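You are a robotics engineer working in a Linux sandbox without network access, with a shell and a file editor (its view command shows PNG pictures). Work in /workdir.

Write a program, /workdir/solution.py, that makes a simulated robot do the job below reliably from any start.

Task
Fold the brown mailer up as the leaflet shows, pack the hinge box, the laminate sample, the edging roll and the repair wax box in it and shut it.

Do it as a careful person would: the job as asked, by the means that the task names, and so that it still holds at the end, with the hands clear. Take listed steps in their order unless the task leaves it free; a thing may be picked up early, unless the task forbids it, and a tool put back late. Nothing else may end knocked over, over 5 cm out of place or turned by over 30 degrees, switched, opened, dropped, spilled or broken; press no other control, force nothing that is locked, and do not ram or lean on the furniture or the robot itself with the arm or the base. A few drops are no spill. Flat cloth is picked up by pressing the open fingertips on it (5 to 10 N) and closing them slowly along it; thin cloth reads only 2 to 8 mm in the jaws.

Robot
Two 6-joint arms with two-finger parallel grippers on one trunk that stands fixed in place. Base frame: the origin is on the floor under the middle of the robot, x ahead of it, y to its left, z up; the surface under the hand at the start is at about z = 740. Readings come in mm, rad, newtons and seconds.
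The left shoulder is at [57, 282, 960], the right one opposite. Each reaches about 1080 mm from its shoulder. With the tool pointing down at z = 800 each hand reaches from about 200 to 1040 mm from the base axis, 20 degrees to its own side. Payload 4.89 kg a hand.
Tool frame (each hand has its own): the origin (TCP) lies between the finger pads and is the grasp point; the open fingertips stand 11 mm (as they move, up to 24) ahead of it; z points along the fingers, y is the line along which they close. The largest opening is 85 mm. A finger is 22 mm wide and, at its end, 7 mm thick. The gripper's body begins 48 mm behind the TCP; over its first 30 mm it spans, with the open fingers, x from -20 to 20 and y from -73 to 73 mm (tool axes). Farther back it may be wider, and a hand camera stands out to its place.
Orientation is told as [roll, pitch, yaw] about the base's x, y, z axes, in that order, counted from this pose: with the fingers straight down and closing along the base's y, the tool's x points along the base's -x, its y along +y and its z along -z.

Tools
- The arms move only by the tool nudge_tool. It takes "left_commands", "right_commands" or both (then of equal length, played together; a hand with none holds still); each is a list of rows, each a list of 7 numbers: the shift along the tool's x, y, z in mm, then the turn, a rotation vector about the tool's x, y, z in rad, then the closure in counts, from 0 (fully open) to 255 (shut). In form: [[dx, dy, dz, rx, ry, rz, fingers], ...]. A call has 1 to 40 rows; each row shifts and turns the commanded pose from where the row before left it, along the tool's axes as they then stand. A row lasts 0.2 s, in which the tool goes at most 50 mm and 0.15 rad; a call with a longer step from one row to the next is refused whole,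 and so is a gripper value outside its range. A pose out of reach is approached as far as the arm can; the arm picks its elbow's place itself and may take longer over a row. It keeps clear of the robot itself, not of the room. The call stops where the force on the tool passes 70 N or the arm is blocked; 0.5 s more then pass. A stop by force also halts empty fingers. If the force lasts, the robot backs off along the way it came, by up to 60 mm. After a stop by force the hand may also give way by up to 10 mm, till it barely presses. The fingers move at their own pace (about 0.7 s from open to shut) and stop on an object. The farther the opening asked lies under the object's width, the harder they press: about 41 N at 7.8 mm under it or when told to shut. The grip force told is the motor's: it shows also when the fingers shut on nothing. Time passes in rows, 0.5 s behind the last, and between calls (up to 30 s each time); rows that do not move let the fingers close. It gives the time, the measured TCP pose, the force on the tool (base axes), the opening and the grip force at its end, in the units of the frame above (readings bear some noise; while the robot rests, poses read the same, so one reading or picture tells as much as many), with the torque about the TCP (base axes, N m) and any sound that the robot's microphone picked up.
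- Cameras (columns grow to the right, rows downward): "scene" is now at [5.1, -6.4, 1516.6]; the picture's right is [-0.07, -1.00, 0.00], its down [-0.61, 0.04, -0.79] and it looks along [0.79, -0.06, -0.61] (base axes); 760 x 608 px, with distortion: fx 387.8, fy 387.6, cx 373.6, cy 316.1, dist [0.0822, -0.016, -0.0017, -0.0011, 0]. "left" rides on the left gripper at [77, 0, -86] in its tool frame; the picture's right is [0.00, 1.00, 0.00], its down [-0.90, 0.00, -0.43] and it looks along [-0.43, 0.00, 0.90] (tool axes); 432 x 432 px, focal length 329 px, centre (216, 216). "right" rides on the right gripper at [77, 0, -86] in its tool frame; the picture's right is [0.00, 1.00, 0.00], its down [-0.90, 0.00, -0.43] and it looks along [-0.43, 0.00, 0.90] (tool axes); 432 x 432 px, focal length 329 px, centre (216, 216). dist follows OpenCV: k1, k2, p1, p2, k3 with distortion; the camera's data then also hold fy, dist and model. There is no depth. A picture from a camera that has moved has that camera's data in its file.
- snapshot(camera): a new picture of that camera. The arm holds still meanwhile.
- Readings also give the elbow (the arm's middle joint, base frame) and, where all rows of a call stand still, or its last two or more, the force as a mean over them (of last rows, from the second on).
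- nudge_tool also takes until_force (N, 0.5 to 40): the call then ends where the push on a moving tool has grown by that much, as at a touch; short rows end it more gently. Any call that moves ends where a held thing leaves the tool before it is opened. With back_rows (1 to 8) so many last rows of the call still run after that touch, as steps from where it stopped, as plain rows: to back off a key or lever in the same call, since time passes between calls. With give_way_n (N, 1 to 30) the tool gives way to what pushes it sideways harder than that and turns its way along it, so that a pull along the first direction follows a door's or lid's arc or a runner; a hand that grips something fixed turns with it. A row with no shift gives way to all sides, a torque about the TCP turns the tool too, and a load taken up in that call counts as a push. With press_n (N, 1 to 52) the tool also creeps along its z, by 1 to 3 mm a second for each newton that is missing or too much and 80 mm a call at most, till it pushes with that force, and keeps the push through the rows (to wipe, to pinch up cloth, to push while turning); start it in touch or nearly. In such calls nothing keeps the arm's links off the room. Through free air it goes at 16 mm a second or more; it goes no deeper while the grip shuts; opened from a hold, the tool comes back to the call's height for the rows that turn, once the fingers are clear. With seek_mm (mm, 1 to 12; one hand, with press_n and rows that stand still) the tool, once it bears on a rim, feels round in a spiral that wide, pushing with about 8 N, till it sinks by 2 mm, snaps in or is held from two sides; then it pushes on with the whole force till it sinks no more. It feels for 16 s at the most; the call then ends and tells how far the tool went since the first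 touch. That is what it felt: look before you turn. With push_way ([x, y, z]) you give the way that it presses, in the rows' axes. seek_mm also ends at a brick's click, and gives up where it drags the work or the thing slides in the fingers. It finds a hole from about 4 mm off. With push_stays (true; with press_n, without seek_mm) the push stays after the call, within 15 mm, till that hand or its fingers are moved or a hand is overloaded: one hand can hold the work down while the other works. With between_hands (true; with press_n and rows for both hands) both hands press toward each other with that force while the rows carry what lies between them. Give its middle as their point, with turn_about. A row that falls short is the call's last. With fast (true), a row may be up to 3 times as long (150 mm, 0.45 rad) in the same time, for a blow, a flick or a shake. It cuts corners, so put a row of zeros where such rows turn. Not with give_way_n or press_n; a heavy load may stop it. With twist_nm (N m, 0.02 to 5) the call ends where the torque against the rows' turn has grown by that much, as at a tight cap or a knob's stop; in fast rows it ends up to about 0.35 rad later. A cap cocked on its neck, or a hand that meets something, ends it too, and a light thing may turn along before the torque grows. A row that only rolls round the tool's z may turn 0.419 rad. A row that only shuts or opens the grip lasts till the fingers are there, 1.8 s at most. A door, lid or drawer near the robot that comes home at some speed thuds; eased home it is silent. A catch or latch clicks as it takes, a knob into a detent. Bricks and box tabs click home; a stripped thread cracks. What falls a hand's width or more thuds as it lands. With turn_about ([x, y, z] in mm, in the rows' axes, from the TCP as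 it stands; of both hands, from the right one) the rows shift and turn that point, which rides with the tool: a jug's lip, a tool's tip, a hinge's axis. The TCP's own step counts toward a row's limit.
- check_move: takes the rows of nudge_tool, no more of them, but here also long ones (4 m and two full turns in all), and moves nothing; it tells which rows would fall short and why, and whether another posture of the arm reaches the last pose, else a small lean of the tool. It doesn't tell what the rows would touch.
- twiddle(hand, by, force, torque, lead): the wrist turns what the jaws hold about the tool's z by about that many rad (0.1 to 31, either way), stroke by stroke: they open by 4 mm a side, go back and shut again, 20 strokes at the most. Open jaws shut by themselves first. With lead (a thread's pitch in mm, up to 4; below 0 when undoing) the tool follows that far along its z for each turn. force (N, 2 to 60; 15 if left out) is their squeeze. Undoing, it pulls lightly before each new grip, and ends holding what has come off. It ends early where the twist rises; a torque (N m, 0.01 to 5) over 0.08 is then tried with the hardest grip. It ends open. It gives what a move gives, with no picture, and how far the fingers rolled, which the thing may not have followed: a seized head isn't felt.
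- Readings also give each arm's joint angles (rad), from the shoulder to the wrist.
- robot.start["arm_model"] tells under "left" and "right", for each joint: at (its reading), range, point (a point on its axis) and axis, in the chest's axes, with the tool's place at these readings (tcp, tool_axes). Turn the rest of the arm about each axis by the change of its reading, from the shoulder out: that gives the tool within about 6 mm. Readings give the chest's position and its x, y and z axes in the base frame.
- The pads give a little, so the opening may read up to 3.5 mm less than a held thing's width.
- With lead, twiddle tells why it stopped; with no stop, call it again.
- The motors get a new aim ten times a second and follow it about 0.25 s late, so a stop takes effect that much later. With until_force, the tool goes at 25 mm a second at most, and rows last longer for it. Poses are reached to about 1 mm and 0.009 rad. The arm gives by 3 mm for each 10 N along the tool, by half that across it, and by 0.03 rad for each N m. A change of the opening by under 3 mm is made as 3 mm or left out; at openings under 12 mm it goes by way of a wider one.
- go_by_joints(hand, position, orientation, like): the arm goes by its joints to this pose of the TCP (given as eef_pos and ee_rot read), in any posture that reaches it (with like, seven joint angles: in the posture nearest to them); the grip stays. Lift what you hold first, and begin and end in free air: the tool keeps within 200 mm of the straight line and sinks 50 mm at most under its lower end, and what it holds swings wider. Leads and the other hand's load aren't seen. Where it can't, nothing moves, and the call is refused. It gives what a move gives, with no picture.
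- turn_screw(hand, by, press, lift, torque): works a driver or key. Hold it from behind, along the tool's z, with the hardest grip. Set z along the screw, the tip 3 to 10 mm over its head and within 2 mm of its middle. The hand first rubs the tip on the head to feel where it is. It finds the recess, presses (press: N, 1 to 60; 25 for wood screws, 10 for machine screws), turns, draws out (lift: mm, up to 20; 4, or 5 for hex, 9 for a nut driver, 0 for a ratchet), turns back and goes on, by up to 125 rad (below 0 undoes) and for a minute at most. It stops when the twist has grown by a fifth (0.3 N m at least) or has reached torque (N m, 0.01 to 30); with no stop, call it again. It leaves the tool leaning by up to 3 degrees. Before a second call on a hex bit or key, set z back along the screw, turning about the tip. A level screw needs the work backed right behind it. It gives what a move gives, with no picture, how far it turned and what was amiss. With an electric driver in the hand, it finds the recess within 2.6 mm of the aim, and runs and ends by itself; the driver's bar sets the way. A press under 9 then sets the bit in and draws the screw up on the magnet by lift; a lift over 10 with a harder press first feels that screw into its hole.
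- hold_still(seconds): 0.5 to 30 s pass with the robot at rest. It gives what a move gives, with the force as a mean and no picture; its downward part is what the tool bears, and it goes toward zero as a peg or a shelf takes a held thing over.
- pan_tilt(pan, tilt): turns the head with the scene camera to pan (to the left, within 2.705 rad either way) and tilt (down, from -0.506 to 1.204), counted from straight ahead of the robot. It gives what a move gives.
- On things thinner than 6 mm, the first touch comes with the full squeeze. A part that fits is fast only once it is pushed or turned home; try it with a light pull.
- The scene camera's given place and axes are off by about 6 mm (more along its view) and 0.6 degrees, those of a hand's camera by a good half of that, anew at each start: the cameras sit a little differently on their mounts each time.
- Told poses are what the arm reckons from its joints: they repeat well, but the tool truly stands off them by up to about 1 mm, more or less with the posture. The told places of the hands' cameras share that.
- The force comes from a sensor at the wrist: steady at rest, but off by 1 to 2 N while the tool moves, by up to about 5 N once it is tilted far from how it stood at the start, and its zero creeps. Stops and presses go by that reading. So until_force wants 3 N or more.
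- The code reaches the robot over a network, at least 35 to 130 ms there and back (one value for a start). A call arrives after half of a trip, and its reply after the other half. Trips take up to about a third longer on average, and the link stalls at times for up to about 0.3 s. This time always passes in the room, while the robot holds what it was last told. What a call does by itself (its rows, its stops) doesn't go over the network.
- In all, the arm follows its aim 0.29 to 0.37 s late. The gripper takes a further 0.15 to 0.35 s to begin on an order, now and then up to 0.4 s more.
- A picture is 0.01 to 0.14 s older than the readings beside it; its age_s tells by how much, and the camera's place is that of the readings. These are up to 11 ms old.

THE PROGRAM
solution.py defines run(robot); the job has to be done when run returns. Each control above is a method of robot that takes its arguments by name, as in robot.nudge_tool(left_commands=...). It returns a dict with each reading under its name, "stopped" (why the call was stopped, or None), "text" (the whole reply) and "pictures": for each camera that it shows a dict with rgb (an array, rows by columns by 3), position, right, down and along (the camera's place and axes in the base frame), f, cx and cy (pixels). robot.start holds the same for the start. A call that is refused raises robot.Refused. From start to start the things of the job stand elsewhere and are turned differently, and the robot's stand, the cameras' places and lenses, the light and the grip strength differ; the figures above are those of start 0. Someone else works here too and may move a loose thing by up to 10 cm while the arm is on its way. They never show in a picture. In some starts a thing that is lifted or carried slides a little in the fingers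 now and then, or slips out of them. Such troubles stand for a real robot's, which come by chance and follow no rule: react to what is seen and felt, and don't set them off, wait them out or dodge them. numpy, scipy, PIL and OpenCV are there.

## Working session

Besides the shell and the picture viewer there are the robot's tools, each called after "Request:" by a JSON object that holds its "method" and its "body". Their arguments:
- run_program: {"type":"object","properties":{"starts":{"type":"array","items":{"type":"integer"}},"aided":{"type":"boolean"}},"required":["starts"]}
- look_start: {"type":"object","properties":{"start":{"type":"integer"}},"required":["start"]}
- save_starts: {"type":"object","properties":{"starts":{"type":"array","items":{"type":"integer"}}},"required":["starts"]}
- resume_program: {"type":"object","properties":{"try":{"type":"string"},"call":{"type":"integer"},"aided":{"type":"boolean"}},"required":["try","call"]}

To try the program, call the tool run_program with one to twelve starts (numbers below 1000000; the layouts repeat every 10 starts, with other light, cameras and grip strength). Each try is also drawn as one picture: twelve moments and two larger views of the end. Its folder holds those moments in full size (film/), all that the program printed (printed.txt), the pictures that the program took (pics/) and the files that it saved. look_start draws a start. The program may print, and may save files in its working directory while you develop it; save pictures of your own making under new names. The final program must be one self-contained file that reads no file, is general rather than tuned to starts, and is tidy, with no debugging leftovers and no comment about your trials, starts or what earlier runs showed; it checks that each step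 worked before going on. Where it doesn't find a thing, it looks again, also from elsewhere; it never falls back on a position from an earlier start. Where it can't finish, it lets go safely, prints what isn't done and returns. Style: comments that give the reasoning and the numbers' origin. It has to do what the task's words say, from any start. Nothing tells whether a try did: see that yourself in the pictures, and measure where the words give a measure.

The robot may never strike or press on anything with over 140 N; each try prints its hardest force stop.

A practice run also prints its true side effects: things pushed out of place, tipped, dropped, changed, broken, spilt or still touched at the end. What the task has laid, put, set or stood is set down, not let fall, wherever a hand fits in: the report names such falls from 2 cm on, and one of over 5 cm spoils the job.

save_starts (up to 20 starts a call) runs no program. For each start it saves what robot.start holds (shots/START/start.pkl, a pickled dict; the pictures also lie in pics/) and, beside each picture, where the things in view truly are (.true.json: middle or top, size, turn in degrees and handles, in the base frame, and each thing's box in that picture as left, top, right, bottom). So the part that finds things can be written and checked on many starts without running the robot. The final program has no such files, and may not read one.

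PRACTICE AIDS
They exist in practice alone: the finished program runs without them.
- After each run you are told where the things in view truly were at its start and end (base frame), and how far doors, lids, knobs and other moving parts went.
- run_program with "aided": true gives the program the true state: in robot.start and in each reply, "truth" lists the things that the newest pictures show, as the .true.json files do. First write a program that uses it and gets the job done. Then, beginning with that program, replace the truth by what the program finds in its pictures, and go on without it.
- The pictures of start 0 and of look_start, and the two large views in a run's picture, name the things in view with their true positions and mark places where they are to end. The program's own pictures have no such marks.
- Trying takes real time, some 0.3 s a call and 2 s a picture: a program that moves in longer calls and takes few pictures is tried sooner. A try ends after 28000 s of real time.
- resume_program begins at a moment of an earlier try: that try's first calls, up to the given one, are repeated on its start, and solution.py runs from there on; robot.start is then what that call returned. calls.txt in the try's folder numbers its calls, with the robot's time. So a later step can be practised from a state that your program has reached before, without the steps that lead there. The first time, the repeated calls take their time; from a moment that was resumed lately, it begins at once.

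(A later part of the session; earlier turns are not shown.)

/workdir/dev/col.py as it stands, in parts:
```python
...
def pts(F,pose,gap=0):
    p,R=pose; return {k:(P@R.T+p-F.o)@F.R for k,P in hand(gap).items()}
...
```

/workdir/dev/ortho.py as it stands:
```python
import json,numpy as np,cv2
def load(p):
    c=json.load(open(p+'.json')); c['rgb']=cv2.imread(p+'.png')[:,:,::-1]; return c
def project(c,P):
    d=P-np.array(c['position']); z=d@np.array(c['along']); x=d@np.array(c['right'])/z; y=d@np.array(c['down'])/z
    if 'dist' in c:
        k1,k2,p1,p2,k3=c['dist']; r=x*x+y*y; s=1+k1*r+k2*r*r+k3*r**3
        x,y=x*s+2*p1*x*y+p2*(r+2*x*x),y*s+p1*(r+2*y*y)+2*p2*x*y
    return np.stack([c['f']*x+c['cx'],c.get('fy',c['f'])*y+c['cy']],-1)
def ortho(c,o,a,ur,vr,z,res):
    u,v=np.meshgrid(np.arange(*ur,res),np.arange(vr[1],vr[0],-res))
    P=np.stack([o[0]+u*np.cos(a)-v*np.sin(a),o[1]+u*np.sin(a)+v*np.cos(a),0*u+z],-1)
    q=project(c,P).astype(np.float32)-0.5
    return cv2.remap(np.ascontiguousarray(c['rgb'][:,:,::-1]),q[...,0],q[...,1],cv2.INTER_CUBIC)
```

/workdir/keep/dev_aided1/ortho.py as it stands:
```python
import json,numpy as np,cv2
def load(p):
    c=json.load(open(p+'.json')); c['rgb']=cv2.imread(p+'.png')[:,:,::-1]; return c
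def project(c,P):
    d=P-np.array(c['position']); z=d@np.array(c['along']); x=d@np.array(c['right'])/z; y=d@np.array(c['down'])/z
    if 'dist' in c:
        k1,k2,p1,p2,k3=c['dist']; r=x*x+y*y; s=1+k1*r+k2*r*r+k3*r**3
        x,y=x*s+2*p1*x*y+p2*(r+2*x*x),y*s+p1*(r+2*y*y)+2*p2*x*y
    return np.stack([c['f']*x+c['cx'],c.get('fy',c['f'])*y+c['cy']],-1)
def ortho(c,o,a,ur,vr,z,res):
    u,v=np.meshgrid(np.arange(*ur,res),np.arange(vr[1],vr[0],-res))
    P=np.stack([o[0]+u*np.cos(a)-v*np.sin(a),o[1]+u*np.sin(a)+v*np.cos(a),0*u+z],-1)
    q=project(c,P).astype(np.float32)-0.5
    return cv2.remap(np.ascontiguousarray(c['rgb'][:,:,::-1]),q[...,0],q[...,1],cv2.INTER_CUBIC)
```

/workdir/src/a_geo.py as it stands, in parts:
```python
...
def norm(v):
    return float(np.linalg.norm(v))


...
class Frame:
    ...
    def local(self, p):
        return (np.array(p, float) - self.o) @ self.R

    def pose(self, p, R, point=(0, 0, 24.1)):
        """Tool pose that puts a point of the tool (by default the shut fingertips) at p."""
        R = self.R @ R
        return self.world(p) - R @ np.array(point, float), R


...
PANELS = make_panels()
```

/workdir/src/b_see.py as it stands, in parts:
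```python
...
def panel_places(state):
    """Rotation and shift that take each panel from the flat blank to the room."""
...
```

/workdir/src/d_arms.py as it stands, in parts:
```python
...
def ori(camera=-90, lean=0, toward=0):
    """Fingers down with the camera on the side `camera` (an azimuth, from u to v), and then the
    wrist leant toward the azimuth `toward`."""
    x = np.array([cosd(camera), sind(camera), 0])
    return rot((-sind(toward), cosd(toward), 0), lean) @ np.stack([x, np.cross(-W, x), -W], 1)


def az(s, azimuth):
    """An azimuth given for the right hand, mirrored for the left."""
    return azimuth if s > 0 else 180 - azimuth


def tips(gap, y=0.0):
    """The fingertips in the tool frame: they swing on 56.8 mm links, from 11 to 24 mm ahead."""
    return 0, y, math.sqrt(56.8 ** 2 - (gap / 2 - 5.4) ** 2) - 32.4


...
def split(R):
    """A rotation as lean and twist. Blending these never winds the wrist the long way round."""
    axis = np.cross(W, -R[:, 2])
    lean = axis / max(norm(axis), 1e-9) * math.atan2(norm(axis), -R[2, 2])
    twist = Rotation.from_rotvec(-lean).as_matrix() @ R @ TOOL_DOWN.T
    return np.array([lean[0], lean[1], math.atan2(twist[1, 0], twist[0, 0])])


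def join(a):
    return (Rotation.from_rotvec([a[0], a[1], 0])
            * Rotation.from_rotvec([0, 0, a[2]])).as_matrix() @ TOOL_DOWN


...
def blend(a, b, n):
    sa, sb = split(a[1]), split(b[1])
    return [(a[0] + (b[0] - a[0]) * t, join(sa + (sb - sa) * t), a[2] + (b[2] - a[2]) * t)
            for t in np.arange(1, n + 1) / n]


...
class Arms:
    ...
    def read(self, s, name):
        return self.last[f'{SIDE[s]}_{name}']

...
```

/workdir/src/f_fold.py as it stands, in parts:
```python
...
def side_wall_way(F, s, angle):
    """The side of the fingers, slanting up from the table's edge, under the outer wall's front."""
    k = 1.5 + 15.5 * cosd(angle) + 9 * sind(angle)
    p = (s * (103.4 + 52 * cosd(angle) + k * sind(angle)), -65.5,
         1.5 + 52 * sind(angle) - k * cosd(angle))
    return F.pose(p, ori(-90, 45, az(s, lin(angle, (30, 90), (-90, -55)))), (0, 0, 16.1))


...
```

```bash
cd /workdir && cat dev/off.py; cat dev/col.py | head -100; grep -n "#### step" runs/045_start1/log.txt; sed -n '/step lroll/,$p' runs/045_start7/log.txt | cut -c1-260
```

```text
import glob,pickle,os
exec(''.join(open(f).read() for f in sorted(glob.glob('/workdir/src/*.py'))))
_h=open('/workdir/dev/hooks.py').read(); exec(_h[:_h.index('class Proxy')])
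def lv(f):
    cam,pic,last,state,grey,table,T=pickle.load(open(f,'rb'))
    v=View(cam,pic,last[cam+'_finger_gap'] if cam!='scene' else 0).balance(grey[cam]); v.last=last
    return v,state,table,T
def tstate(state,T):
    F=tframe(T); s=dict(state)
    if F: s.update(x=F.x,y=F.y,yaw=F.yaw)
    s.update({TN.get(n,n):t['now'] for n,t in T.items() if 'now' in t}); return s
def overlay(v,state,k=1):
    im=cv2.resize(v.picture['rgb'][...,::-1],None,fx=k,fy=k,interpolation=cv2.INTER_CUBIC); fr=cv2.resize(v.free,None,fx=k,fy=k)
    im[fr<.5]=(im[fr<.5]*0.6+(0,0,70)).astype(np.uint8)
    nm,pt,o=MAILER.silhouette(v,state)
    if len(nm):
        px=MAILER.pixels(v,state,nm,pt,o); off,g=find_edges(v,card_colour(v),px,o,3)
        for p,a in zip(px,g): cv2.circle(im,tuple(np.round((p+.5)*k-.5).astype(int)),1,(0,255,0) if a else (255,0,255),-1)
    return im
def tile(ims,n):
    h=max(i.shape[0] for i in ims); w=max(i.shape[1] for i in ims); ims=[np.pad(i,((0,h-i.shape[0]),(0,w-i.shape[1]),(0,0))) for i in ims]
    while len(ims)%n: ims.append(0*ims[0])
    cv2.imwrite('/tmp/s.png',np.vstack([np.hstack(ims[k:k+n]) for k in range(0,len(ims),n)]))
"""offline clearance model: gripper surface points against card panels"""
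import numpy as np, cv2, math
from lib1 import *
from kin import ARMS
def boxpts(c,h,R=np.eye(3),s=3.5):
    ax=[np.linspace(-a,a,max(2,int(2*a/s)+1)) for a in h]; P=[]
    for k in range(3):
        g=np.meshgrid(*[ax[i] if i!=k else np.array([-h[k],h[k]]) for i in range(3)]); P.append(np.stack([x.ravel() for x in g],1))
    return np.vstack(P)@R.T+c
def link(a,b,hx,t):
    a=np.array([0,*a]);b=np.array([0,*b]); d=b-a; L=np.linalg.norm(d); z=d/L; R=np.stack([U,np.cross(z,U),z],1)
    return boxpts((a+b)/2,(hx,t,L/2+t*0.7),R)
def cyl(c,axis,r,h,s=6):
    axis=unit(axis); x=unit(np.cross(axis,[.3,.5,.81])); y=np.cross(axis,x)
    a,t=np.meshgrid(np.arange(0,6.28,s/r),np.linspace(-h,h,int(2*h/s)+2)); a=a.ravel();t=t.ravel()
    return c+np.outer(np.cos(a)*r,x)+np.outer(np.sin(a)*r,y)+np.outer(t,axis)
def ext(gap): return math.sqrt(56.8**2-(gap/2-5.4)**2)-43+10.6
_c={}
def hand(gap):
    if gap in _c: return _c[gap]
    Z=-138.4; a=math.radians(40.8)-math.asin((gap/2-5.4)/56.8)
    def r(y,z): return y*math.cos(a)-z*math.sin(a), y*math.sin(a)+z*math.cos(a)
    e=ext(gap); parts={}
    pad=boxpts([0,gap/2+3.5,e-19],(11,3.5,19),s=2)
    k0=np.array([30.6,54.9+Z]); k1=k0+r(31.5,-3.8); k2=k0+r(37.6,43.3); i0=np.array([12.7,61.4+Z]); i1=np.array([gap/2+7.3,e-45])
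    fin=np.vstack([boxpts([0,gap/2+9,e-24],(7.5,3,18),s=2),link(i1,k2,7.5,6),link((gap/2+10,e-25),k2,7.5,4)])
    lk=np.vstack([link(k0,k1,13,6),link(k1,k2,13.5,6),link(i0,i1,19.5,5)])
    m=np.array([1,-1,1])
    parts['pad']=np.vstack([pad,pad*m]); parts['fin']=np.vstack([fin,fin*m]); parts['link']=np.vstack([lk,lk*m])
    parts['body']=np.vstack([boxpts([0,0,-66],(20,25,18)),boxpts([0,0,-95],(30,38,12)),cyl(np.array([0,0,-200.]),W,42,95),boxpts([-45,0,-104],(10,18,18))])
    Rc=rot(V,-25.5); parts['cam']=np.vstack([boxpts(np.array([77,0,-86])-Rc@[0,0,12],(22,22,13),Rc),boxpts([55,0,-118],(25,15,5))])
    _c[gap]=parts; return parts
def mirror(p): return [(-u,v) for u,v in p]
EARF=[(100,-67.5),(159.5,-67.5),(159.5,-109.5),(135,-123),(100,-125.5)]
PAN={ # name: (parent, hinge point, axis, outline in flat coordinates)
 'base':(None,None,None,[(-103.4,-64),(103.4,-64),(103.4,64),(-103.4,64)]),
 'fw':('base',(0,-64),-U,[(-100,-64),(100,-64),(100,-127.3),(-100,-127.3)]),
 'bw':('base',(0,64),U,[(-100,64),(100,64),(100,127),(-100,127)]),
 'l':('bw',(0,127),U,[(-92.2,127),(92.2,127),(92.2,251.7),(-92.2,251.7)]),
 'tf':('l',(0,251.7),U,[(-87.5,251.7),(87.5,251.7),(87.5,288),(82,302),(68,308),(-68,308),(-82,302),(-87.5,288)])}
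for s,n in ((1,'r'),(-1,'l')):
    f=(lambda p:p) if s>0 else mirror
    PAN[n+'fe']=('fw',(100*s,0),-V*s,f(EARF)); PAN[n+'be']=('bw',(100*s,0),-V*s,f([(u,-v) for u,v in EARF]))
    PAN[n+'ow']=('base',(103.4*s,0),-V*s,f([(103.4,-65.5),(166.3,-65.5),(166.3,65.5),(103.4,65.5)]))
    PAN[n+'wt']=(n+'ow',(166.3*s,0),-V*s,f([(166.3,-61.5),(173.1,-61.5),(173.1,61.5),(166.3,61.5)]))
    PAN[n+'iw']=(n+'wt',(173.1*s,0),-V*s,f([(173.1,-61.5),(233.7,-58.5),(233.7,58.5),(173.1,61.5)]))
    PAN[n+'lw']=('l',(92.2*s,0),-V*s,f([(92.2,128),(110,136),(132,155),(146.5,181),(146.5,225),(92.2,244)]))
def place(ang,R0_=np.eye(3),t0=np.zeros(3)):
    T={}
    for n,(par,h,ax,_) in PAN.items():
        if par is None: T[n]=(R0_,t0); continue
        Q=rot(ax,ang.get(n,0)); h=np.array([*h,1.5]); R,t=T[par]; T[n]=(R@Q,R@(h-Q@h)+t)
    return T
def polyd(q,poly):
    poly=np.array(poly,float); d=np.full(len(q),1e9); sg=[]
    for a,b in zip(poly,np.roll(poly,-1,0)):
        e=b-a; t=np.clip((q-a)@e/(e@e),0,1); d=np.minimum(d,np.linalg.norm(q-a-np.outer(t,e),axis=1)); sg.append(e[0]*(q-a)[:,1]-e[1]*(q-a)[:,0])
    sg=np.array(sg); return np.where((sg>=0).all(0)|(sg<=0).all(0),0,d)
def pts(F,pose,gap=0):
    p,R=pose; return {k:(P@R.T+p-F.o)@F.R for k,P in hand(gap).items()}
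def clear(F,pose,ang,gap=0,lim=12,T=None):
    T=T or place(ang); out=[]
    for k,P in pts(F,pose,gap).items():
        for n,(R,t) in T.items():
            q=(P-t)@R; m=np.abs(q[:,2]-1.5)<lim+2
            if not m.any(): continue
            d=np.hypot(polyd(q[m,:2],PAN[n][3]),q[m,2]-1.5).min()-1.5
            if d<lim: out.append(f'{k}-{n}:{d:.0f}')
        if P[:,2].min()<lim: out.append(f'{k}-table:{P[:,2].min():.0f}')
    return ' '.join(out)
def arm(h,pose,q=None):
    q,ok=ARMS[h].ik(*pose,q); t,R,P,A=ARMS[h].fk(q)
    caps=[(P[2],P[3],45),(P[3]+unit(P[3]-P[4])*15,P[4],45),(P[4]+unit(P[4]-P[5])*15,P[5],45),(P[5]-R[:,2]*15,t-R[:,2]*100,42)]
    return q,ok,caps
def capd(c1,c2):
    best=1e9
    for a,b,r in c1:
        A=np.linspace(a,b,15)
        for c,d,s in c2: best=min(best,np.linalg.norm(A[:,None]-np.linspace(c,d,15),axis=2).min()-r-s)
    return best
def hands(F,pl,pr,gl=0,gr=0):
    from scipy.spatial import cKDTree
    A=np.vstack(list(pts(F,pl,gl).values()));B=np.vstack(list(pts(F,pr,gr).values()))
    return cKDTree(A).query(B[::3])[0].min()
def report(F,h,pose,ang,gap=0,tag='',q=None,T=None):
    q,ok,caps=arm(h,pose,q); ymin=min(min(a[1],b[1])-r for a,b,r in caps); zmin=min(min(a[2],b[2])-r for a,b,r in caps)
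    print(tag,'ok' if ok else 'NOIK',f'elb{q[2]:.2f} w2 {q[4]:.2f} w3 {q[5]:.2f} mg{ARMS[h].margin(q).min():.2f} y{ymin:.0f} z{zmin-740:.0f}',clear(F,pose,ang,gap,T=T)); return q
def draw(F,items,ang,name='/tmp/v.png',T=None):
    T=T or place(ang); ims=[]
    for ex,ey,oy in ((U,V,330),(U,W,520),(V,W,520)):
        im=np.full((600,640,3),255,np.uint8); f=lambda P:np.stack([320+1.2*P@ex,oy+30-1.2*P@ey],-1).astype(np.int32)
        for pose,gap in items:
            for (k,P),c in zip(pts(F,pose,gap).items(),[(0,0,255),(0,120,0),(90,90,90),(170,170,170),(255,120,0)]):
                for x,y in f(P):
                    if 0<=x<640 and 0<=y<600: im[y,x]=c
        for n,(R,t) in T.items(): cv2.polylines(im,[f(np.array([[u,v,1.5] for u,v in PAN[n][3]])@R.T+t)],True,(30,90,160),1)
        ims.append(im)
    cv2.imwrite(name,np.hstack(ims))
1:#### step survey after call 0
12:#### step lay after call 13
56:#### step back after call 70
77:#### step hold after call 91
82:#### step front after call 96
90:#### step rbe after call 104
98:#### step rfe after call 112
106:#### step swap after call 120
114:#### step lbe after call 128
122:#### step lfe after call 136
130:#### step square after call 144
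139:#### step lroll after call 153
175:#### step swap2 after call 189
183:#### step wingb after call 197
187:#### step rroll after call 200
217:    p.say('#### step',name,'after call',p.n); f()
#### step lroll after call 125
126 roll_side:1221 L[-154,-100,-29]F[0,2,0] R[21,14,3]F[1,1,34] | [0,1,1]y-1 bw=92 fw=92 lfe=88 l=-19 rbe=88 rfe=88
127 roll_side:1222 L[-154,-58,-28]F[-1,2,0] R[21,14,3]F[2,1,35] | [0,1,1]y-1 bw=92 fw=92 lfe=88 l=-19 rbe=88 rfe=88
128 roll_side:1223 L[-115,-60,46]F[-3,2,-1] R[21,14,3]F[1,1,34] | [0,1,1]y-1 bw=89 fw=92 lbe=89 lfe=90 low=87 rbe=88 rfe=88
129 roll_side:1224 L[-143,-21,110]F[-1,-1,0] R[21,14,3]F[1,0,35] | [0,1,1]y-1 bw=89 fw=92 lfe=89 liw=3 low=76 lwt=3 rbe=88 rfe=88
130 roll_side:1226 L[-143,-21,114]F[0,0,0]g56/0 R[21,14,3]F[2,1,34] | [0,1,1]y-1 bw=89 fw=92 lfe=90 liw=4 low=88 lwt=4 rbe=88 rfe=88
131 roll_side:1227 L[-88,-21,65]F[-1,-1,4]g56/0 R[21,14,3]F[1,1,34] | [0,1,1]y-1 bw=89 fw=92 lbe=90 lfe=90 liw=26 low=90 lwt=68 rbe=88 rfe=88
132 roll_side:1229 L[-101,-8,15]F[-2,-2,1]g9/18 R[21,14,3]F[2,1,34] | [0,1,1]y-1 bw=89 fw=91 lbe=90 lfe=90 liw=111 low=90 lwt=69 rbe=88 rfe=88
133 roll_side:1233 L[-101,-7,16]F[0,-2,2]g9/9 R[21,14,3]F[1,1,34] | [0,1,1]y-1 bw=89 fw=91 lbe=90 lfe=90 liw=111 low=90 lwt=69 rbe=88 rfe=88
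134 roll_side:1235 L[-101,-6,8]F[-1,-1,13]g9/10 R[21,14,3]F[1,1,34] | [0,1,1]y-1 bw=89 fw=91 lbe=90 lfe=90 liw=110 low=90 lwt=70 rbe=88 rfe=88
135 roll_side:1235 L[-101,-6,3]F[-2,0,14]g9/10 R[21,14,3]F[1,1,34] | [0,1,1]y-1 bw=89 fw=91 lbe=90 lfe=90 liw=110 low=90 lwt=70 rbe=88 rfe=88
136 roll_side:1238 L[-101,-6,3]F[0,-3,2]g9/9 R[21,14,3]F[1,1,34] | [0,1,1]y-1 bw=89 fw=91 lbe=90 lfe=90 liw=110 low=90 lwt=70 rbe=88 rfe=88
137 roll_side:1242 L[-101,-5,3]F[0,0,3]g14/1 R[21,14,3]F[1,1,34] | [0,1,1]y-1 bw=89 fw=91 lbe=90 lfe=90 liw=109 low=90 lwt=68 rbe=88 rfe=88
138 roll_side:1243 L[-99,-7,23]F[1,0,-1]g14/1 R[21,14,3]F[1,1,34] | [0,1,1]y-1 bw=89 fw=91 lbe=90 lfe=90 liw=110 low=90 lwt=64 rbe=88 rfe=88
139 roll_side:1233 L[-101,-7,24]F[0,2,0]g9/20 R[21,14,3]F[1,0,35] | [0,1,1]y-1 bw=89 fw=91 lbe=90 lfe=90 liw=115 low=90 lwt=65 rbe=88 rfe=88
140 roll_side:1235 L[-101,-7,22]F[-3,-5,26]g9/22 R[21,14,3]F[1,2,33] | [0,1,1]y-1 bw=89 fw=91 lbe=90 lfe=90 liw=114 low=90 lwt=66 rbe=88 rfe=88
141 roll_side:1235 L[-101,-6,12]F[-2,1,15]g10/12 R[21,14,3]F[2,2,34] | [0,1,1]y-1 bw=89 fw=91 lbe=90 lfe=90 liw=111 low=90 lwt=69 rbe=88 rfe=88
142 roll_side:1235 L[-101,-5,8]F[-2,1,16]g10/12 R[21,14,3]F[1,1,34] | [0,1,1]y-1 bw=89 fw=91 lbe=90 lfe=90 liw=110 low=90 lwt=70 rbe=88 rfe=88
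143 roll_side:1235 L[-101,-6,3]F[-2,0,16]g10/12 R[21,14,3]F[1,1,34] | [0,1,1]y-1 bw=89 fw=91 lbe=90 lfe=90 liw=110 low=90 lwt=70 rbe=88 rfe=88
144 roll_side:1238 L[-101,-6,3]F[2,-1,2]g10/12 R[21,14,3]F[1,1,34] | [0,1,1]y-1 bw=89 fw=91 lbe=90 lfe=90 liw=110 low=90 lwt=70 rbe=88 rfe=88
145 roll_side:1242 L[-101,-5,3]F[1,-1,1]g14/1 R[21,14,3]F[1,1,34] | [0,1,1]y-1 bw=89 fw=91 lbe=90 lfe=90 liw=111 low=90 lwt=67 rbe=88 rfe=88
146 roll_side:1243 L[-99,-7,24]F[0,1,-1]g14/1 R[21,14,3]F[1,1,34] | [0,1,1]y-1 bw=89 fw=91 lbe=90 lfe=90 liw=111 low=90 lwt=62 rbe=88 rfe=88
147 roll_side:1233 L[-101,-7,24]F[1,3,0]g9/9 R[21,14,3]F[1,0,35] | [0,1,1]y-1 bw=89 fw=91 lbe=90 lfe=90 liw=116 low=90 lwt=63 rbe=88 rfe=87
148 roll_side:1235 L[-101,-7,12]F[0,1,5]g9/18 R[21,14,3]F[1,1,34] | [0,1,1]y-1 bw=89 fw=91 lbe=90 lfe=90 liw=114 low=90 lwt=66 rbe=88 rfe=87
149 roll_side:1235 L[-101,-7,12]F[-2,-1,17]g9/17 R[21,14,3]F[1,1,34] | [0,1,1]y-1 bw=89 fw=91 lbe=90 lfe=90 liw=114 low=90 lwt=66 rbe=88 rfe=87
150 roll_side:1235 L[-101,-7,9]F[-2,-2,24]g10/18 R[21,14,3]F[1,2,34] | [0,1,1]y-1 bw=89 fw=91 lbe=90 lfe=90 liw=113 low=90 lwt=67 rbe=88 rfe=87
151 roll_side:1235 L[-101,-6,5]F[-3,-2,23]g9/19 R[21,14,3]F[1,2,33] | [0,1,1]y-1 bw=89 fw=91 lbe=90 lfe=90 liw=111 low=90 lwt=69 rbe=88 rfe=87
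152 roll_side:1238 L[-101,-6,5]F[-1,-1,3]g9/18 R[21,14,3]F[1,0,34] | [0,1,1]y-1 bw=89 fw=91 lbe=90 lfe=90 liw=110 low=90 lwt=70 rbe=88 rfe=87
153 roll_side:1242 L[-101,-6,4]F[0,0,0]g14/0 R[21,14,3]F[1,1,34] | [0,1,1]y-1 bw=89 fw=91 lbe=90 lfe=90 liw=110 low=90 lwt=67 rbe=88 rfe=87
154 roll_side:1243 L[-99,-7,24]F[1,0,0]g15/1 R[21,14,3]F[1,1,34] | [0,1,1]y-1 bw=89 fw=91 lbe=90 lfe=90 liw=111 low=90 lwt=62 rbe=88 rfe=87
Traceback (most recent call last):
  File "solution.py", line 1737, in run
    p.say('#### step',name,'after call',p.n); f()
                                              ~^^
  File "solution.py", line 1638, in <lambda>
    ('lroll', lambda: self.lock_side(-1, False)),
                      ~~~~~~~~~~~~~~^^^^^^^^^^^
  File "solution.py", line 1267, in lock_side
    self.roll_side(s)
    ~~~~~~~~~~~~~~^^^
  File "solution.py", line 1244, in roll_side
    raise Trouble(f'the tabs of the {SIDE[s]} wall did not click home')
<run_path>.Trouble: the tabs of the left wall did not click home
```

```bash
cd /workdir && sed -n '/step lroll/,$p' runs/045_start1/log.txt | cut -c1-230
```

```text
#### step lroll after call 153
154 roll_side:1221 L[-154,-99,-29]F[0,2,0] R[25,14,2]F[0,-1,35] | [1,1,1]y0 bw=92 fw=92 lfe=88 l=-20 rbe=86 rfe=88
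155 roll_side:1222 L[-154,-59,-28]F[0,1,-1] R[25,14,2]F[0,-1,34] | [1,1,1]y0 bw=92 fw=92 lfe=88 l=-20 rbe=86 rfe=88
156 roll_side:1223 L[-116,-60,46]F[-3,2,1] R[24,14,2]F[1,0,35] | [1,1,1]y0 bw=89 fw=92 lbe=89 lfe=89 low=84 rbe=86 rfe=88
157 roll_side:1224 L[-142,-22,111]F[0,0,0] R[24,14,2]F[0,-1,35] | [1,1,1]y0 bw=89 fw=92 lfe=89 liw=3 low=75 lwt=3 rbe=86 rfe=88
158 roll_side:1226 L[-143,-21,115]F[0,0,0]g56/0 R[24,14,2]F[1,0,35] | [1,1,1]y0 bw=89 fw=92 lfe=90 liw=4 low=87 lwt=4 rbe=86 rfe=88
159 roll_side:1227 L[-88,-22,65]F[0,-1,3]g56/0 R[24,14,2]F[1,0,35] | [1,1,1]y0 bw=89 fw=92 lbe=90 lfe=90 liw=26 low=90 lwt=68 rbe=86 rfe=88
160 roll_side:1229 L[-99,-7,15]F[4,1,-1]g13/2 R[24,14,2]F[0,-1,35] | [1,1,1]y0 bw=89 fw=91 lbe=90 lfe=90 liw=108 low=90 lwt=70 rbe=86 rfe=88
161 roll_side:1233 L[-99,-7,15]F[8,1,0]g9/24 R[24,14,2]F[0,-1,35] | [1,1,1]y0 bw=89 fw=91 lbe=90 lfe=90 liw=111 low=90 lwt=69 rbe=86 rfe=88
162 roll_side:1235 L[-100,-7,15]F[4,-6,27]g9/25 R[24,14,2]F[0,1,33] | [1,1,1]y0 bw=89 fw=91 lbe=90 lfe=90 liw=109 low=90 lwt=71 rbe=86 rfe=88
163 roll_side:1235 L[-99,-6,5]F[5,0,16]g10/14 R[24,14,2]F[0,0,34] | [1,1,1]y0 bw=89 fw=91 lbe=90 lfe=90 liw=105 low=90 lwt=76 rbe=86 rfe=88
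164 roll_side:1238 L[-100,-6,5]F[4,-3,2]g10/14 R[24,14,2]F[0,0,34] | [1,1,1]y0 bw=89 fw=91 lbe=90 lfe=90 liw=104 low=90 lwt=76 rbe=86 rfe=88
165 roll_side:1242 L[-100,-5,5]F[0,1,0]g14/0 R[24,14,2]F[0,0,34] | [1,1,1]y0 bw=89 fw=91 lbe=90 lfe=90 liw=104 low=90 lwt=75 rbe=86 rfe=88
166 roll_side:1243 L[-99,-8,24]F[0,1,-1]g14/0 R[24,14,2]F[0,0,34] | [1,1,1]y0 bw=89 fw=91 lbe=90 lfe=90 liw=104 low=90 lwt=75 rbe=86 rfe=88
167 roll_side:1233 L[-100,-7,25]F[6,3,-1]g10/13 R[24,14,2]F[0,-1,35] | [1,1,1]y0 bw=89 fw=91 lbe=90 lfe=90 liw=106 low=90 lwt=75 rbe=86 rfe=88
168 roll_side:1235 L[-99,-6,19]F[3,-2,17]g10/16 R[24,14,2]F[0,0,34] | [1,1,1]y0 bw=89 fw=91 lbe=90 lfe=90 liw=104 low=90 lwt=76 rbe=86 rfe=88
169 roll_side:1235 L[-100,-6,16]F[3,-1,20]g10/17 R[24,14,2]F[0,0,34] | [1,1,1]y0 bw=89 fw=91 lbe=90 lfe=90 liw=104 low=90 lwt=77 rbe=86 rfe=88
170 roll_side:1235 L[-99,-6,11]F[3,0,19]g10/17 R[24,14,2]F[0,0,34] | [1,1,1]y0 bw=89 fw=91 lbe=90 lfe=90 liw=102 low=90 lwt=78 rbe=86 rfe=88
171 roll_side:1235 L[-100,-5,6]F[3,1,20]g10/17 R[24,14,2]F[0,0,34] | [1,1,1]y0 bw=89 fw=91 lbe=90 lfe=90 liw=101 low=90 lwt=79 rbe=86 rfe=88
172 roll_side:1238 L[-100,-5,5]F[3,-1,1]g10/17 R[24,14,2]F[0,0,34] | [1,1,1]y0 bw=89 fw=91 lbe=90 lfe=90 liw=101 low=90 lwt=80 rbe=86 rfe=88
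173 roll_side:1242 L[-101,-5,5]F[0,0,0]g14/0 R[24,14,2]F[0,0,35] | [1,1,1]y0 bw=89 fw=91 lbe=90 lfe=90 liw=101 low=90 lwt=78 rbe=86 rfe=88
174 roll_side:1243 L[-100,-7,25]F[0,1,-1]g14/0 R[24,14,2]F[0,0,34] | [1,1,1]y0 bw=89 fw=91 lbe=90 lfe=90 liw=101 low=90 lwt=78 rbe=86 rfe=88
175 roll_side:1233 L[-100,-8,24]F[4,0,-1]g10/14 R[24,14,2]F[0,-1,34] | [1,1,1]y0 bw=89 fw=91 lbe=90 lfe=90 liw=102 low=90 lwt=78 rbe=86 rfe=88
176 roll_side:1235 L[-99,-7,19]F[4,-1,16]g10/15 R[24,14,2]F[0,0,34] | [1,1,1]y0 bw=89 fw=91 lbe=90 lfe=90 liw=102 low=90 lwt=79 rbe=86 rfe=88
177 roll_side:1235 L[-100,-6,15]F[4,1,17]g10/15 R[24,14,2]F[0,0,34] | [1,1,1]y0 bw=89 fw=91 lbe=90 lfe=90 liw=101 low=90 lwt=80 rbe=86 rfe=88
178 roll_side:1235 L[-100,-6,9]F[4,0,17]g10/15 R[24,14,2]F[0,0,34] | [0,1,1]y0 bw=89 fw=91 lbe=90 lfe=90 liw=100 low=90 lwt=80 rbe=86 rfe=88 TEXT ['heard: click,click']
179 roll_side:1238 L[-100,-6,9]F[3,-1,0]g10/13 R[24,14,2]F[0,-1,35] | [0,1,1]y0 bw=89 fw=91 lbe=90 lfe=90 liw=100 low=90 lwt=80 rbe=86 rfe=88
180 let_wall_go:1247 L[-101,-6,9]F[0,0,0]g24/0 R[24,14,2]F[0,0,34] | [0,1,1]y0 bw=89 fw=91 lbe=90 lfe=90 liw=100 low=90 lwt=79 rbe=86 rfe=88
181 let_wall_go:1248 L[-102,-5,12]F[0,1,-1]g24/0 R[24,14,2]F[0,-1,34] | [0,1,1]y0 bw=89 fw=91 lbe=90 lfe=90 liw=100 low=90 lwt=79 rbe=86 rfe=88
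182 let_wall_go:1248 L[-103,-6,107]F[0,0,0]g24/0 R[24,14,2]F[0,0,34] | [0,1,1]y0 bw=89 fw=91 lbe=90 lfe=90 liw=100 low=90 lwt=79 rbe=86 rfe=88
183 flatten_top:1253 L[-100,-15,82]F[0,1,0] R[24,14,2]F[0,0,35] | [0,1,1]y0 bw=89 fw=91 lbe=90 lfe=90 liw=100 low=90 lwt=79 rbe=86 rfe=88
184 flatten_top:1254 L[-99,-14,65]F[-1,-6,34] R[24,14,2]F[-1,1,33] | [0,1,1]y0 bw=89 fw=91 lbe=90 lfe=90 liw=88 low=90 lwt=92 rbe=86 rfe=88
185 flatten_top:1255 L[-100,-14,67]F[0,1,0] R[24,14,2]F[0,0,34] | [0,1,1]y0 bw=89 fw=91 lbe=90 lfe=90 liw=89 low=90 lwt=91 rbe=86 rfe=88
186 flatten_top:1255 L[-100,-14,112]F[0,0,0] R[24,14,2]F[0,0,34] | [0,1,1]y0 bw=89 fw=91 lfe=90 liw=89 low=90 lwt=91 rbe=86 rfe=88
187 stand_by:1106 L[-221,-11,157]F[0,1,0] R[24,14,2]F[-1,-1,34] | [0,1,1]y0 bw=89 fw=91 lbe=90 liw=89 low=90 lwt=91 l=-20 rbe=86 rfe=88
189 t=345 ## look [368] frame err [-1.5, -0.5] -0.9 at [-4.8, -4.4] 0.3 bw=89/89 fw=92/91 liw=90/89 low=91/90 lwt=90/91 l=-20/-20 rbe=86/86 rfe=90/88
#### step swap2 after call 189
190 change_hands:1110 R[26,15,6]F[0,-1,0] | [3,0,1]y1 bw=89 fw=91 liw=89 low=90 lwt=91 l=-20 rbe=86 rfe=88
191 change_hands:1110 R[26,14,111]F[-1,0,0] | [3,0,1]y1 bw=89 fw=91 liw=89 lwt=91 l=-20 rbe=86 rfe=88 rlw=31
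192 stand_by:1106 R[221,-9,158]F[0,-1,0] | [3,0,1]y1 liw=89 low=90 lwt=91 rbe=86 rfe=88 rlw=31
193 hold_inside:1102 L[-46,12,117]F[0,1,0] | [3,0,1]y1 bw=89 fw=91 liw=89 low=90 lwt=91 l=-20 rlw=31
194 press_base:1086 L[-21,13,12]F[0,1,0] | [3,0,1]y1 bw=89 fw=91 liw=89 low=90 lwt=91 l=-20 rbe=86 rfe=88 rlw=31
195 press_base:1087 L[-22,12,3]F[-2,4,33] | [3,0,1]y1 bw=89 fw=91 liw=89 low=90 lwt=91 l=-20 rbe=86 rfe=88 rlw=31
197 t=357 ## look [346] frame err [-0.1, -0.3] -1.0 at [-3.6, -4.4] 0.3 bw=89/89 fw=92/91 liw=90/89 low=91/90 lwt=90/91 l=-21/-20 rbe=86/86 rfe=90/88 rlw=32/31
#### step wingb after call 197
198 bend_wing_back:1211 L[-24,12,3]F[-3,0,34] R[129,26,110]F[-1,-1,0] | [1,0,1]y1 bw=89 fw=91 liw=89 low=90 lwt=91 l=-20 rbe=86 rfe=88 rlw=31
199 bend_wing_back:1212 L[-24,12,3]F[-3,0,34] R[129,102,102]F[-1,-2,1] | [1,0,1]y1 bw=88 fw=91 liw=89 low=90 lwt=91 l=-34 rbe=86 rfe=88 rlw=-18
200 bend_wing_back:1213 L[-24,12,3]F[-3,1,33] R[129,26,110]F[-1,0,-1] | [1,0,1]y1 bw=88 fw=91 liw=89 low=90 lwt=91 l=-27 rbe=86 rfe=88 rlw=-4
#### step rroll after call 200
201 roll_side:1221 L[-24,12,3]F[-2,0,33] R[154,-98,-30]F[-1,0,-1] | [1,0,1]y1 bw=88 fw=91 liw=89 low=90 lwt=91 l=-27 rbe=86 rfe=88
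202 roll_side:1222 L[-24,12,3]F[-3,0,35] R[154,-58,-29]F[-1,-1,-1] | [1,0,1]y1 bw=88 fw=91 liw=89 low=90 lwt=91 l=-27 rbe=86 rfe=88
203 roll_side:1223 L[-24,13,3]F[-2,1,34] R[116,-59,45]F[1,0,-3] | [1,1,1]y2 bw=88 fw=91 liw=89 low=90 lwt=91 l=-27 rbe=89 rfe=90 row=87
204 roll_side:1224 L[-21,14,3]F[8,9,31] R[143,-23,109]F[1,-7,-2] | [2,17,2]y12 bw=88 fw=91 liw=88 low=90 lwt=91 l=-26 rbe=88 rfe=89 riw=3 row=77 rwt=4
205 roll_side:1226 L[-22,14,3]F[7,9,31] R[145,-27,112]F[2,-7,-3]g54/0 | [2,18,2]y12 bw=88 fw=91 liw=88 low=90 lwt=91 l=-26 rbe=90 rfe=90 riw=2 row=90 rwt=3
206 roll_side:1227 L[-23,15,3]F[5,11,31] R[89,-23,65]F[2,-10,3]g58/0 | [-1,25,1]y16 bw=88 fw=91 liw=88 low=90 lwt=91 l=-26 rbe=89 rfe=89 riw=13 row=82 rwt=56
207 roll_side:1229 L[-22,13,3]F[7,7,30] R[92,-7,27]F[-20,-11,24]g43/13 | [-3,32,1]y21 bw=88 fw=89 liw=88 low=90 lwt=91 l=-26 rbe=87 rfe=88 riw=10 row=62 rwt=97
208 roll_side:1233 L[-22,13,3]F[8,6,30] R[94,-8,27]F[-21,-9,21]g43/13 | [-3,31,1]y22 bw=88 fw=88 liw=88 low=90 lwt=91 l=-26 rbe=87 rfe=88 riw=9 row=62 rwt=98
209 roll_side:1235 L[-22,13,3]F[8,8,29] R[96,-6,24]F[-13,-13,48]g45/16 | [-3,31,1]y22 bw=88 fw=88 liw=88 low=89 lwt=91 l=-26 rbe=87 rfe=88 riw=9 row=61 rwt=99
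210 roll_side:1235 L[-22,12,3]F[8,8,29] R[96,-5,24]F[-10,-17,57]g45/17 | [-3,31,1]y22 bw=88 fw=88 liw=88 low=89 lwt=91 l=-26 rbe=87 rfe=88 riw=9 row=61 rwt=99
211 roll_side:1238 L[-22,13,3]F[7,5,31] R[96,-5,24]F[-3,-5,5]g44/16 | [-3,32,1]y22 bw=88 fw=88 liw=88 low=90 lwt=91 l=-26 rbe=87 rfe=88 riw=9 row=61 rwt=99
212 roll_side:1242 L[-22,13,3]F[7,5,31] R[96,-5,25]F[-2,-3,2]g40/8 | [-3,32,1]y22 bw=88 fw=88 liw=88 low=90 lwt=91 l=-26 rbe=86 rfe=88 riw=9 row=60 rwt=100
213 roll_side:1243 L[-22,13,3]F[7,4,32] R[97,-7,25]F[-9,0,0]g40/16 | [-3,32,1]y22 bw=88 fw=87 liw=88 low=90 lwt=91 l=-26 rbe=86 rfe=88 riw=8 row=60 rwt=100
214 roll_side:1233 L[-22,13,3]F[8,5,32] R[97,-6,25]F[-15,0,0]g40/16 | [-3,32,1]y23 bw=88 fw=86 liw=88 low=90 lwt=91 l=-26 rbe=86 rfe=88 riw=8 row=60 rwt=100
215 roll_side:1235 L[-22,13,3]F[8,7,30] R[97,-6,25]F[-10,-9,29]g40/17 | [-3,32,1]y23 bw=88 fw=86 liw=88 low=89 lwt=91 l=-26 rbe=86 rfe=88 riw=8 row=60 rwt=100
216 roll_side:1235 L[-22,13,3]F[9,7,30] R[97,-5,24]F[-12,-11,40]g41/16 | [-3,32,1]y23 bw=88 fw=87 liw=88 low=89 lwt=91 l=-26 rbe=86 rfe=88 riw=8 row=60 rwt=100
217 roll_side:1235 L[-21,13,3]F[9,8,30] R[97,-5,24]F[-11,-10,48]g41/16 | [-3,32,1]y23 bw=88 fw=87 liw=88 low=89 lwt=91 l=-26 rbe=86 rfe=88 riw=8 row=60 rwt=100
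218 roll_side:1238 L[-22,13,3]F[7,5,31] R[97,-4,25]F[-4,-3,4]g41/16 | [-3,33,1]y23 bw=88 fw=88 liw=88 low=90 lwt=91 l=-26 rbe=86 rfe=88 riw=8 row=60 rwt=100
219 roll_side:1242 L[-22,13,3]F[7,5,31] R[96,-5,25]F[-2,-3,2]g38/13 | [-3,33,1]y23 bw=88 fw=88 liw=88 low=90 lwt=91 l=-26 rbe=86 rfe=88 riw=8 row=60 rwt=101
220 roll_side:1243 L[-22,13,3]F[7,4,32] R[97,-6,25]F[-10,3,-1]g38/13 | [-3,33,1]y23 bw=88 fw=86 liw=88 low=90 lwt=91 l=-26 rbe=86 rfe=88 riw=8 row=60 rwt=101
221 roll_side:1233 L[-22,13,3]F[8,4,32] R[97,-6,25]F[-13,1,0]g39/14 | [-3,33,1]y23 bw=88 fw=86 liw=88 low=90 lwt=91 l=-26 rbe=86 rfe=88 riw=8 row=60 rwt=101
222 roll_side:1235 L[-22,13,3]F[9,6,30] R[97,-5,25]F[-10,-9,29]g39/14 | [-3,33,1]y23 bw=88 fw=86 liw=88 low=89 lwt=91 l=-26 rbe=86 rfe=88 riw=8 row=60 rwt=100
223 roll_side:1235 L[-22,13,3]F[8,7,30] R[97,-5,25]F[-10,-8,40]g39/15 | [-3,33,1]y23 bw=88 fw=86 liw=88 low=89 lwt=91 l=-26 rbe=86 rfe=88 riw=8 row=60 rwt=100
224 roll_side:1235 L[-22,12,3]F[9,7,29] R[97,-4,24]F[-8,-11,51]g39/16 | [-3,33,1]y23 bw=88 fw=86 liw=88 low=89 lwt=91 l=-26 rbe=86 rfe=88 riw=8 row=60 rwt=100
225 roll_side:1238 L[-22,13,3]F[7,5,31] R[97,-4,25]F[-3,-3,5]g40/15 | [-4,33,1]y23 bw=88 fw=87 liw=88 low=90 lwt=91 l=-26 rbe=86 rfe=88 riw=8 row=60 rwt=101
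226 roll_side:1242 L[-22,13,3]F[7,5,32] R[97,-3,25]F[-2,-2,3]g38/11 | [-4,33,1]y23 bw=88 fw=87 liw=88 low=90 lwt=91 l=-26 rbe=86 rfe=88 riw=8 row=60 rwt=101
227 roll_side:1243 L[-22,13,3]F[7,4,32] R[97,-5,25]F[-8,6,0]g38/11 | [-4,33,1]y23 bw=88 fw=86 liw=88 low=90 lwt=91 l=-26 rbe=86 rfe=88 riw=8 row=60 rwt=101
Traceback (most recent call last):
  File "solution.py", line 1737, in run
    p.say('#### step',name,'after call',p.n); f()
                                              ~^^
  File "solution.py", line 1641, in <lambda>
    ('rroll', lambda: self.lock_side(1, True)),
                      ~~~~~~~~~~~~~~^^^^^^^^^
  File "solution.py", line 1267, in lock_side
    self.roll_side(s)
    ~~~~~~~~~~~~~~^^^
  File "solution.py", line 1244, in roll_side
    raise Trouble(f'the tabs of the {SIDE[s]} wall did not click home')
<run_path>.Trouble: the tabs of the right wall did not click home
```

```bash
cd /workdir && cat > dev/col2.py <<'EOF'
"""offline clearance model on the src API"""
import glob
exec(''.join(open(f).read() for f in sorted(glob.glob('/workdir/src/*.py'))))
def unit(v): return np.array(v,float)/norm(v)
_t=open('/workdir/dev/col.py').read(); exec(_t[_t.index('def boxpts'):_t.index('def mirror')]); exec(_t[_t.index('def polyd'):_t.index('def clear')])
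F=Frame(0,0,0)
AB={''.join(w[0] for w in n.split()):n for n in PANELS if ' ' in n}
def st(**k): return {'x':0,'y':0,'yaw':0,**{AB.get(n,n):v for n,v in k.items()}}
def inpoly(q,poly):
    c=np.array(poly,np.float32); return np.array([max(0,-cv2.pointPolygonTest(c,(float(a),float(b)),True)) for a,b in q])
def clear(pose,state,gap=0,lim=8):
    out=[]; gap=pose[2] if len(pose)>2 else gap
    for k,P in pts(F,pose[:2],gap).items():
        for n,(R,t) in panel_places(state).items():
            q=(P+F.o-t)@R; o=np.array(PANELS[n][3]); m=(np.abs(q[:,2]-1.5)<lim+2)&(q[:,:2]>o.min(0)-lim-2).all(1)&(q[:,:2]<o.max(0)+lim+2).all(1)
            if not m.any(): continue
            d=np.hypot(inpoly(q[m,:2],o),q[m,2]-1.5); i=d.argmin()
            if d[i]-1.5<lim: out.append(f'{k}-{n}:{d[i]-1.5:.0f}{np.round(P[m][i]).astype(int).tolist()}'.replace(', ',','))
        if P[:,2].min()<lim: out.append(f'{k}-table:{P[:,2].min():.0f}')
    return ' '.join(out)
def hands(a,b):
    A,B=[np.vstack(list(pts(F,p[:2],p[2] if len(p)>2 else 0).values())) for p in (a,b)]
    return round(cKDTree(A).query(B[::3])[0].min())
def sweep(way,state,n=4,**k):
    way=[(*w,0)[:3] for w in way]
    for a,b in zip(way,way[1:]):
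        for w in blend(a,b,n): print(np.round(F.local(w[0]+w[1]@tips(w[2]))).astype(int).tolist(),clear((w[0],w[1],round(w[2])),state,**k))
EOF
cat > /tmp/t1.py <<'EOF'
exec(open('/workdir/dev/col2.py').read())
s=1
S=st(front=92,back=89,lid=-25,rfe=89,rbe=89,lfe=89,lbe=89,ro=87)
print('old'); sweep([side_wall_way(F,s,87),F.pose((s * 120, -55, 105), ori(-90, 30, az(s, -55))),F.pose((s * 142, -22, 112), ori())],S)
print('new'); sweep([side_wall_way(F,s,87),F.pose((115,-50,48),ori(-90,45,-15)),F.pose((115,-25,52),ori(-90,45,0)),F.pose((118,-22,105),ori(-90,28,0)),F.pose((s * 142, -22, 112), ori())],S)
S=st(front=92,back=89,lid=-25,rfe=89,rbe=89,lfe=89,lbe=89,ro=90,rt=70,ri=110)
hold=F.pose((-20,12,3),ori(az(1,-60),15,az(1,185)))
for lean,v,w in ((0,-8,17),(15,5,22),(35,15,26),(35,15,18),(35,15,12),(30,15,12)):
    p=(*F.pose((100.3,v,w),ori(-90,lean,-90),tips(10)),10); print(lean,v,w,clear(p,S,lim=6),hands(p,hold))
EOF
python3 /tmp/t1.py
```

```text
old
[116, -59, 61] pad-front:7[109,-63,62] pad-right front ear:7[109,-63,62] pad-right outer:0[108,-66,60] pad-right top:1[109,-61,63] pad-right inner:2[110,-51,70] fin-front:7[107,-65,70] fin-right outer:2[108,-68,67] fin-right top:-0[107,-61,72] fin-right inner:-1[107,-61,72]
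[117, -58, 76] pad-right outer:8[109,-68,73] pad-right top:4[110,-64,75] pad-right inner:1[110,-61,77] fin-right inner:-1[108,-61,85]
[119, -56, 90] pad-right inner:2[111,-61,90] fin-right inner:-1[109,-59,100]
[120, -55, 105] pad-right inner:3[113,-60,105] fin-right inner:-1[110,-59,113]
[125, -47, 106] pad-right inner:8[118,-57,104] fin-right inner:4[115,-56,112]
[131, -38, 108] fin-right inner:7[118,-45,139]
[136, -30, 110] 
[142, -22, 112] 
new
[114, -58, 47] pad-front:6[108,-63,48] pad-right front ear:6[108,-63,48] pad-right outer:0[107,-65,47] pad-right top:6[112,-52,60] fin-front:5[107,-63,56] fin-right front ear:5[107,-63,56] fin-right outer:-1[106,-65,55] fin-right top:1[110,-58,63] fin-right inner:5[112,-61,68]
[114, -55, 47] pad-front:6[108,-64,47] pad-right front ear:6[108,-64,47] pad-right outer:0[107,-66,46] pad-right top:7[113,-48,59] fin-front:6[107,-64,56] fin-right front ear:6[107,-64,56] fin-right outer:-1[107,-66,55] fin-right top:2[110,-53,62] fin-right inner:6[113,-55,67] link-right inner:8[117,-63,99]
[115, -53, 47] pad-front:7[108,-64,48] pad-right front ear:7[108,-64,48] pad-right outer:1[108,-64,48] pad-right top:8[114,-45,59] fin-front:7[108,-63,57] fin-right front ear:7[108,-63,57] fin-right outer:0[108,-63,57] fin-right top:3[110,-48,61] fin-right inner:7[113,-50,65]
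[115, -50, 48] pad-front:8[109,-61,51] pad-right front ear:8[109,-61,51] pad-right outer:2[109,-61,51] fin-right outer:2[110,-59,59] fin-right top:3[111,-45,62] fin-right inner:8[114,-45,65]
[115, -44, 49] pad-right front ear:8[109,-55,52] pad-right outer:2[109,-55,52] pad-right top:8[113,-34,58] fin-right outer:2[110,-53,60] fin-right top:3[111,-38,62] fin-right inner:7[114,-38,65]
[115, -37, 50] pad-right front ear:8[110,-49,54] pad-right outer:2[110,-49,54] pad-right top:7[113,-27,59] fin-right outer:2[110,-46,62] fin-right top:3[111,-35,63] fin-right inner:7[114,-31,66]
[115, -31, 51] pad-right front ear:8[110,-42,55] pad-right outer:2[110,-42,55] pad-right top:7[113,-21,59] fin-right outer:2[110,-39,63] fin-right top:2[110,-39,63] fin-right inner:6[112,-24,65]
[115, -25, 52] pad-right front ear:8[110,-24,57] pad-right outer:2[110,-14,57] pad-right top:6[111,-14,58] fin-right outer:3[111,-18,65] fin-right top:3[111,-18,65] fin-right inner:6[112,-18,66]
[116, -24, 65] pad-right outer:5[110,-13,70] pad-right top:2[110,-13,70] pad-right inner:2[110,-13,70] fin-right top:6[112,-17,76] fin-right inner:2[110,-17,77]
[116, -24, 78] pad-right inner:2[111,-12,82] fin-right inner:1[110,-16,90]
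[117, -23, 92] pad-right inner:1[111,-12,95] fin-right inner:-0[110,-15,103]
[118, -22, 105] pad-right inner:1[112,-11,108] fin-right inner:-1[110,-15,116]
[124, -22, 106] pad-right inner:7[117,-11,109] fin-right inner:4[115,-14,116]
[130, -22, 108] 
[136, -22, 110] 
[142, -22, 112] 
0 -8 17 pad-right front ear:3[105,-3,37] pad-right back ear:3[105,3,17] pad-right outer:0[105,3,55] pad-right inner:0[95,3,17] fin-right outer:3[107,0,67] fin-right top:2[94,0,67] fin-right inner:2[94,0,67] link-right front ear:5[108,-28,59] link-right outer:3[108,12,59] link-right top:3[93,12,66] link-right inner:2[93,12,59] 31
15 5 22 pad-right front ear:3[105,-4,20] pad-right back ear:3[105,5,34] pad-right outer:0[105,6,62] pad-right top:2[105,6,62] pad-right inner:0[95,-6,19] fin-right outer:3[108,-14,64] fin-right top:2[94,-15,68] fin-right inner:2[94,-15,68] link-right front ear:5[108,-25,57] link-right outer:3[108,-1,63] link-right top:3[93,13,67] link-right inner:2[93,-25,57] 34
35 15 26 pad-right front ear:3[105,-3,33] pad-right back ear:3[105,5,39] pad-right outer:0[105,2,63] pad-right top:1[105,2,63] pad-right inner:0[95,6,20] fin-right outer:2[107,-16,64] fin-right top:2[94,-13,67] fin-right inner:2[94,-20,62] link-right front ear:5[108,-19,53] link-right outer:3[108,-4,63] link-right top:3[93,1,67] link-right inner:2[93,-25,49] body-right top:6[97,-43,74] body-right inner:6[97,-43,74] 30
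35 15 18 pad-right front ear:3[105,-3,32] pad-right back ear:3[105,5,21] pad-right outer:0[105,2,55] pad-right inner:0[95,6,12] fin-right front ear:5[107,-20,54] fin-right outer:2[107,-7,63] fin-right top:2[107,-7,63] fin-right inner:2[94,-20,54] link-right front ear:5[108,-13,49] link-right outer:3[108,7,63] link-right top:3[93,0,67] link-right inner:2[93,-25,41] body-right front ear:4[100,-43,66] body-right outer:0[104,-43,66] body-right top:-1[100,-43,66] body-right inner:-1[97,-43,66] 36
35 15 12 pad-base:3[95,6,6] pad-right front ear:3[105,-3,36] pad-right back ear:3[105,5,32] pad-right outer:0[105,2,49] pad-right inner:0[95,8,7] pad-table:6 fin-right front ear:5[107,-16,50] fin-right outer:2[107,-7,57] fin-right inner:2[94,-20,48] link-right front ear:5[108,-7,47] link-right outer:3[108,7,57] link-right top:3[93,-4,67] link-right inner:2[93,-25,35] body-right front ear:-1[100,-43,60] body-right outer:-1[104,-37,64] body-right top:-1[100,-47,66] body-right inner:-1[97,-43,60] 39
30 15 12 pad-base:4[95,5,6] pad-right front ear:3[105,-4,22] pad-right back ear:3[105,5,43] pad-right outer:0[105,6,50] pad-right inner:0[95,5,6] fin-right front ear:5[107,-16,51] fin-right outer:2[107,-3,59] fin-right top:5[107,-3,59] fin-right inner:2[94,-16,51] link-right front ear:5[108,-7,47] link-right outer:3[108,11,58] link-right top:3[93,6,67] link-right inner:2[93,-23,38] body-right front ear:3[100,-39,65] body-right outer:-1[104,-39,65] body-right top:-1[97,-35,67] body-right inner:-1[97,-39,65] 39
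```

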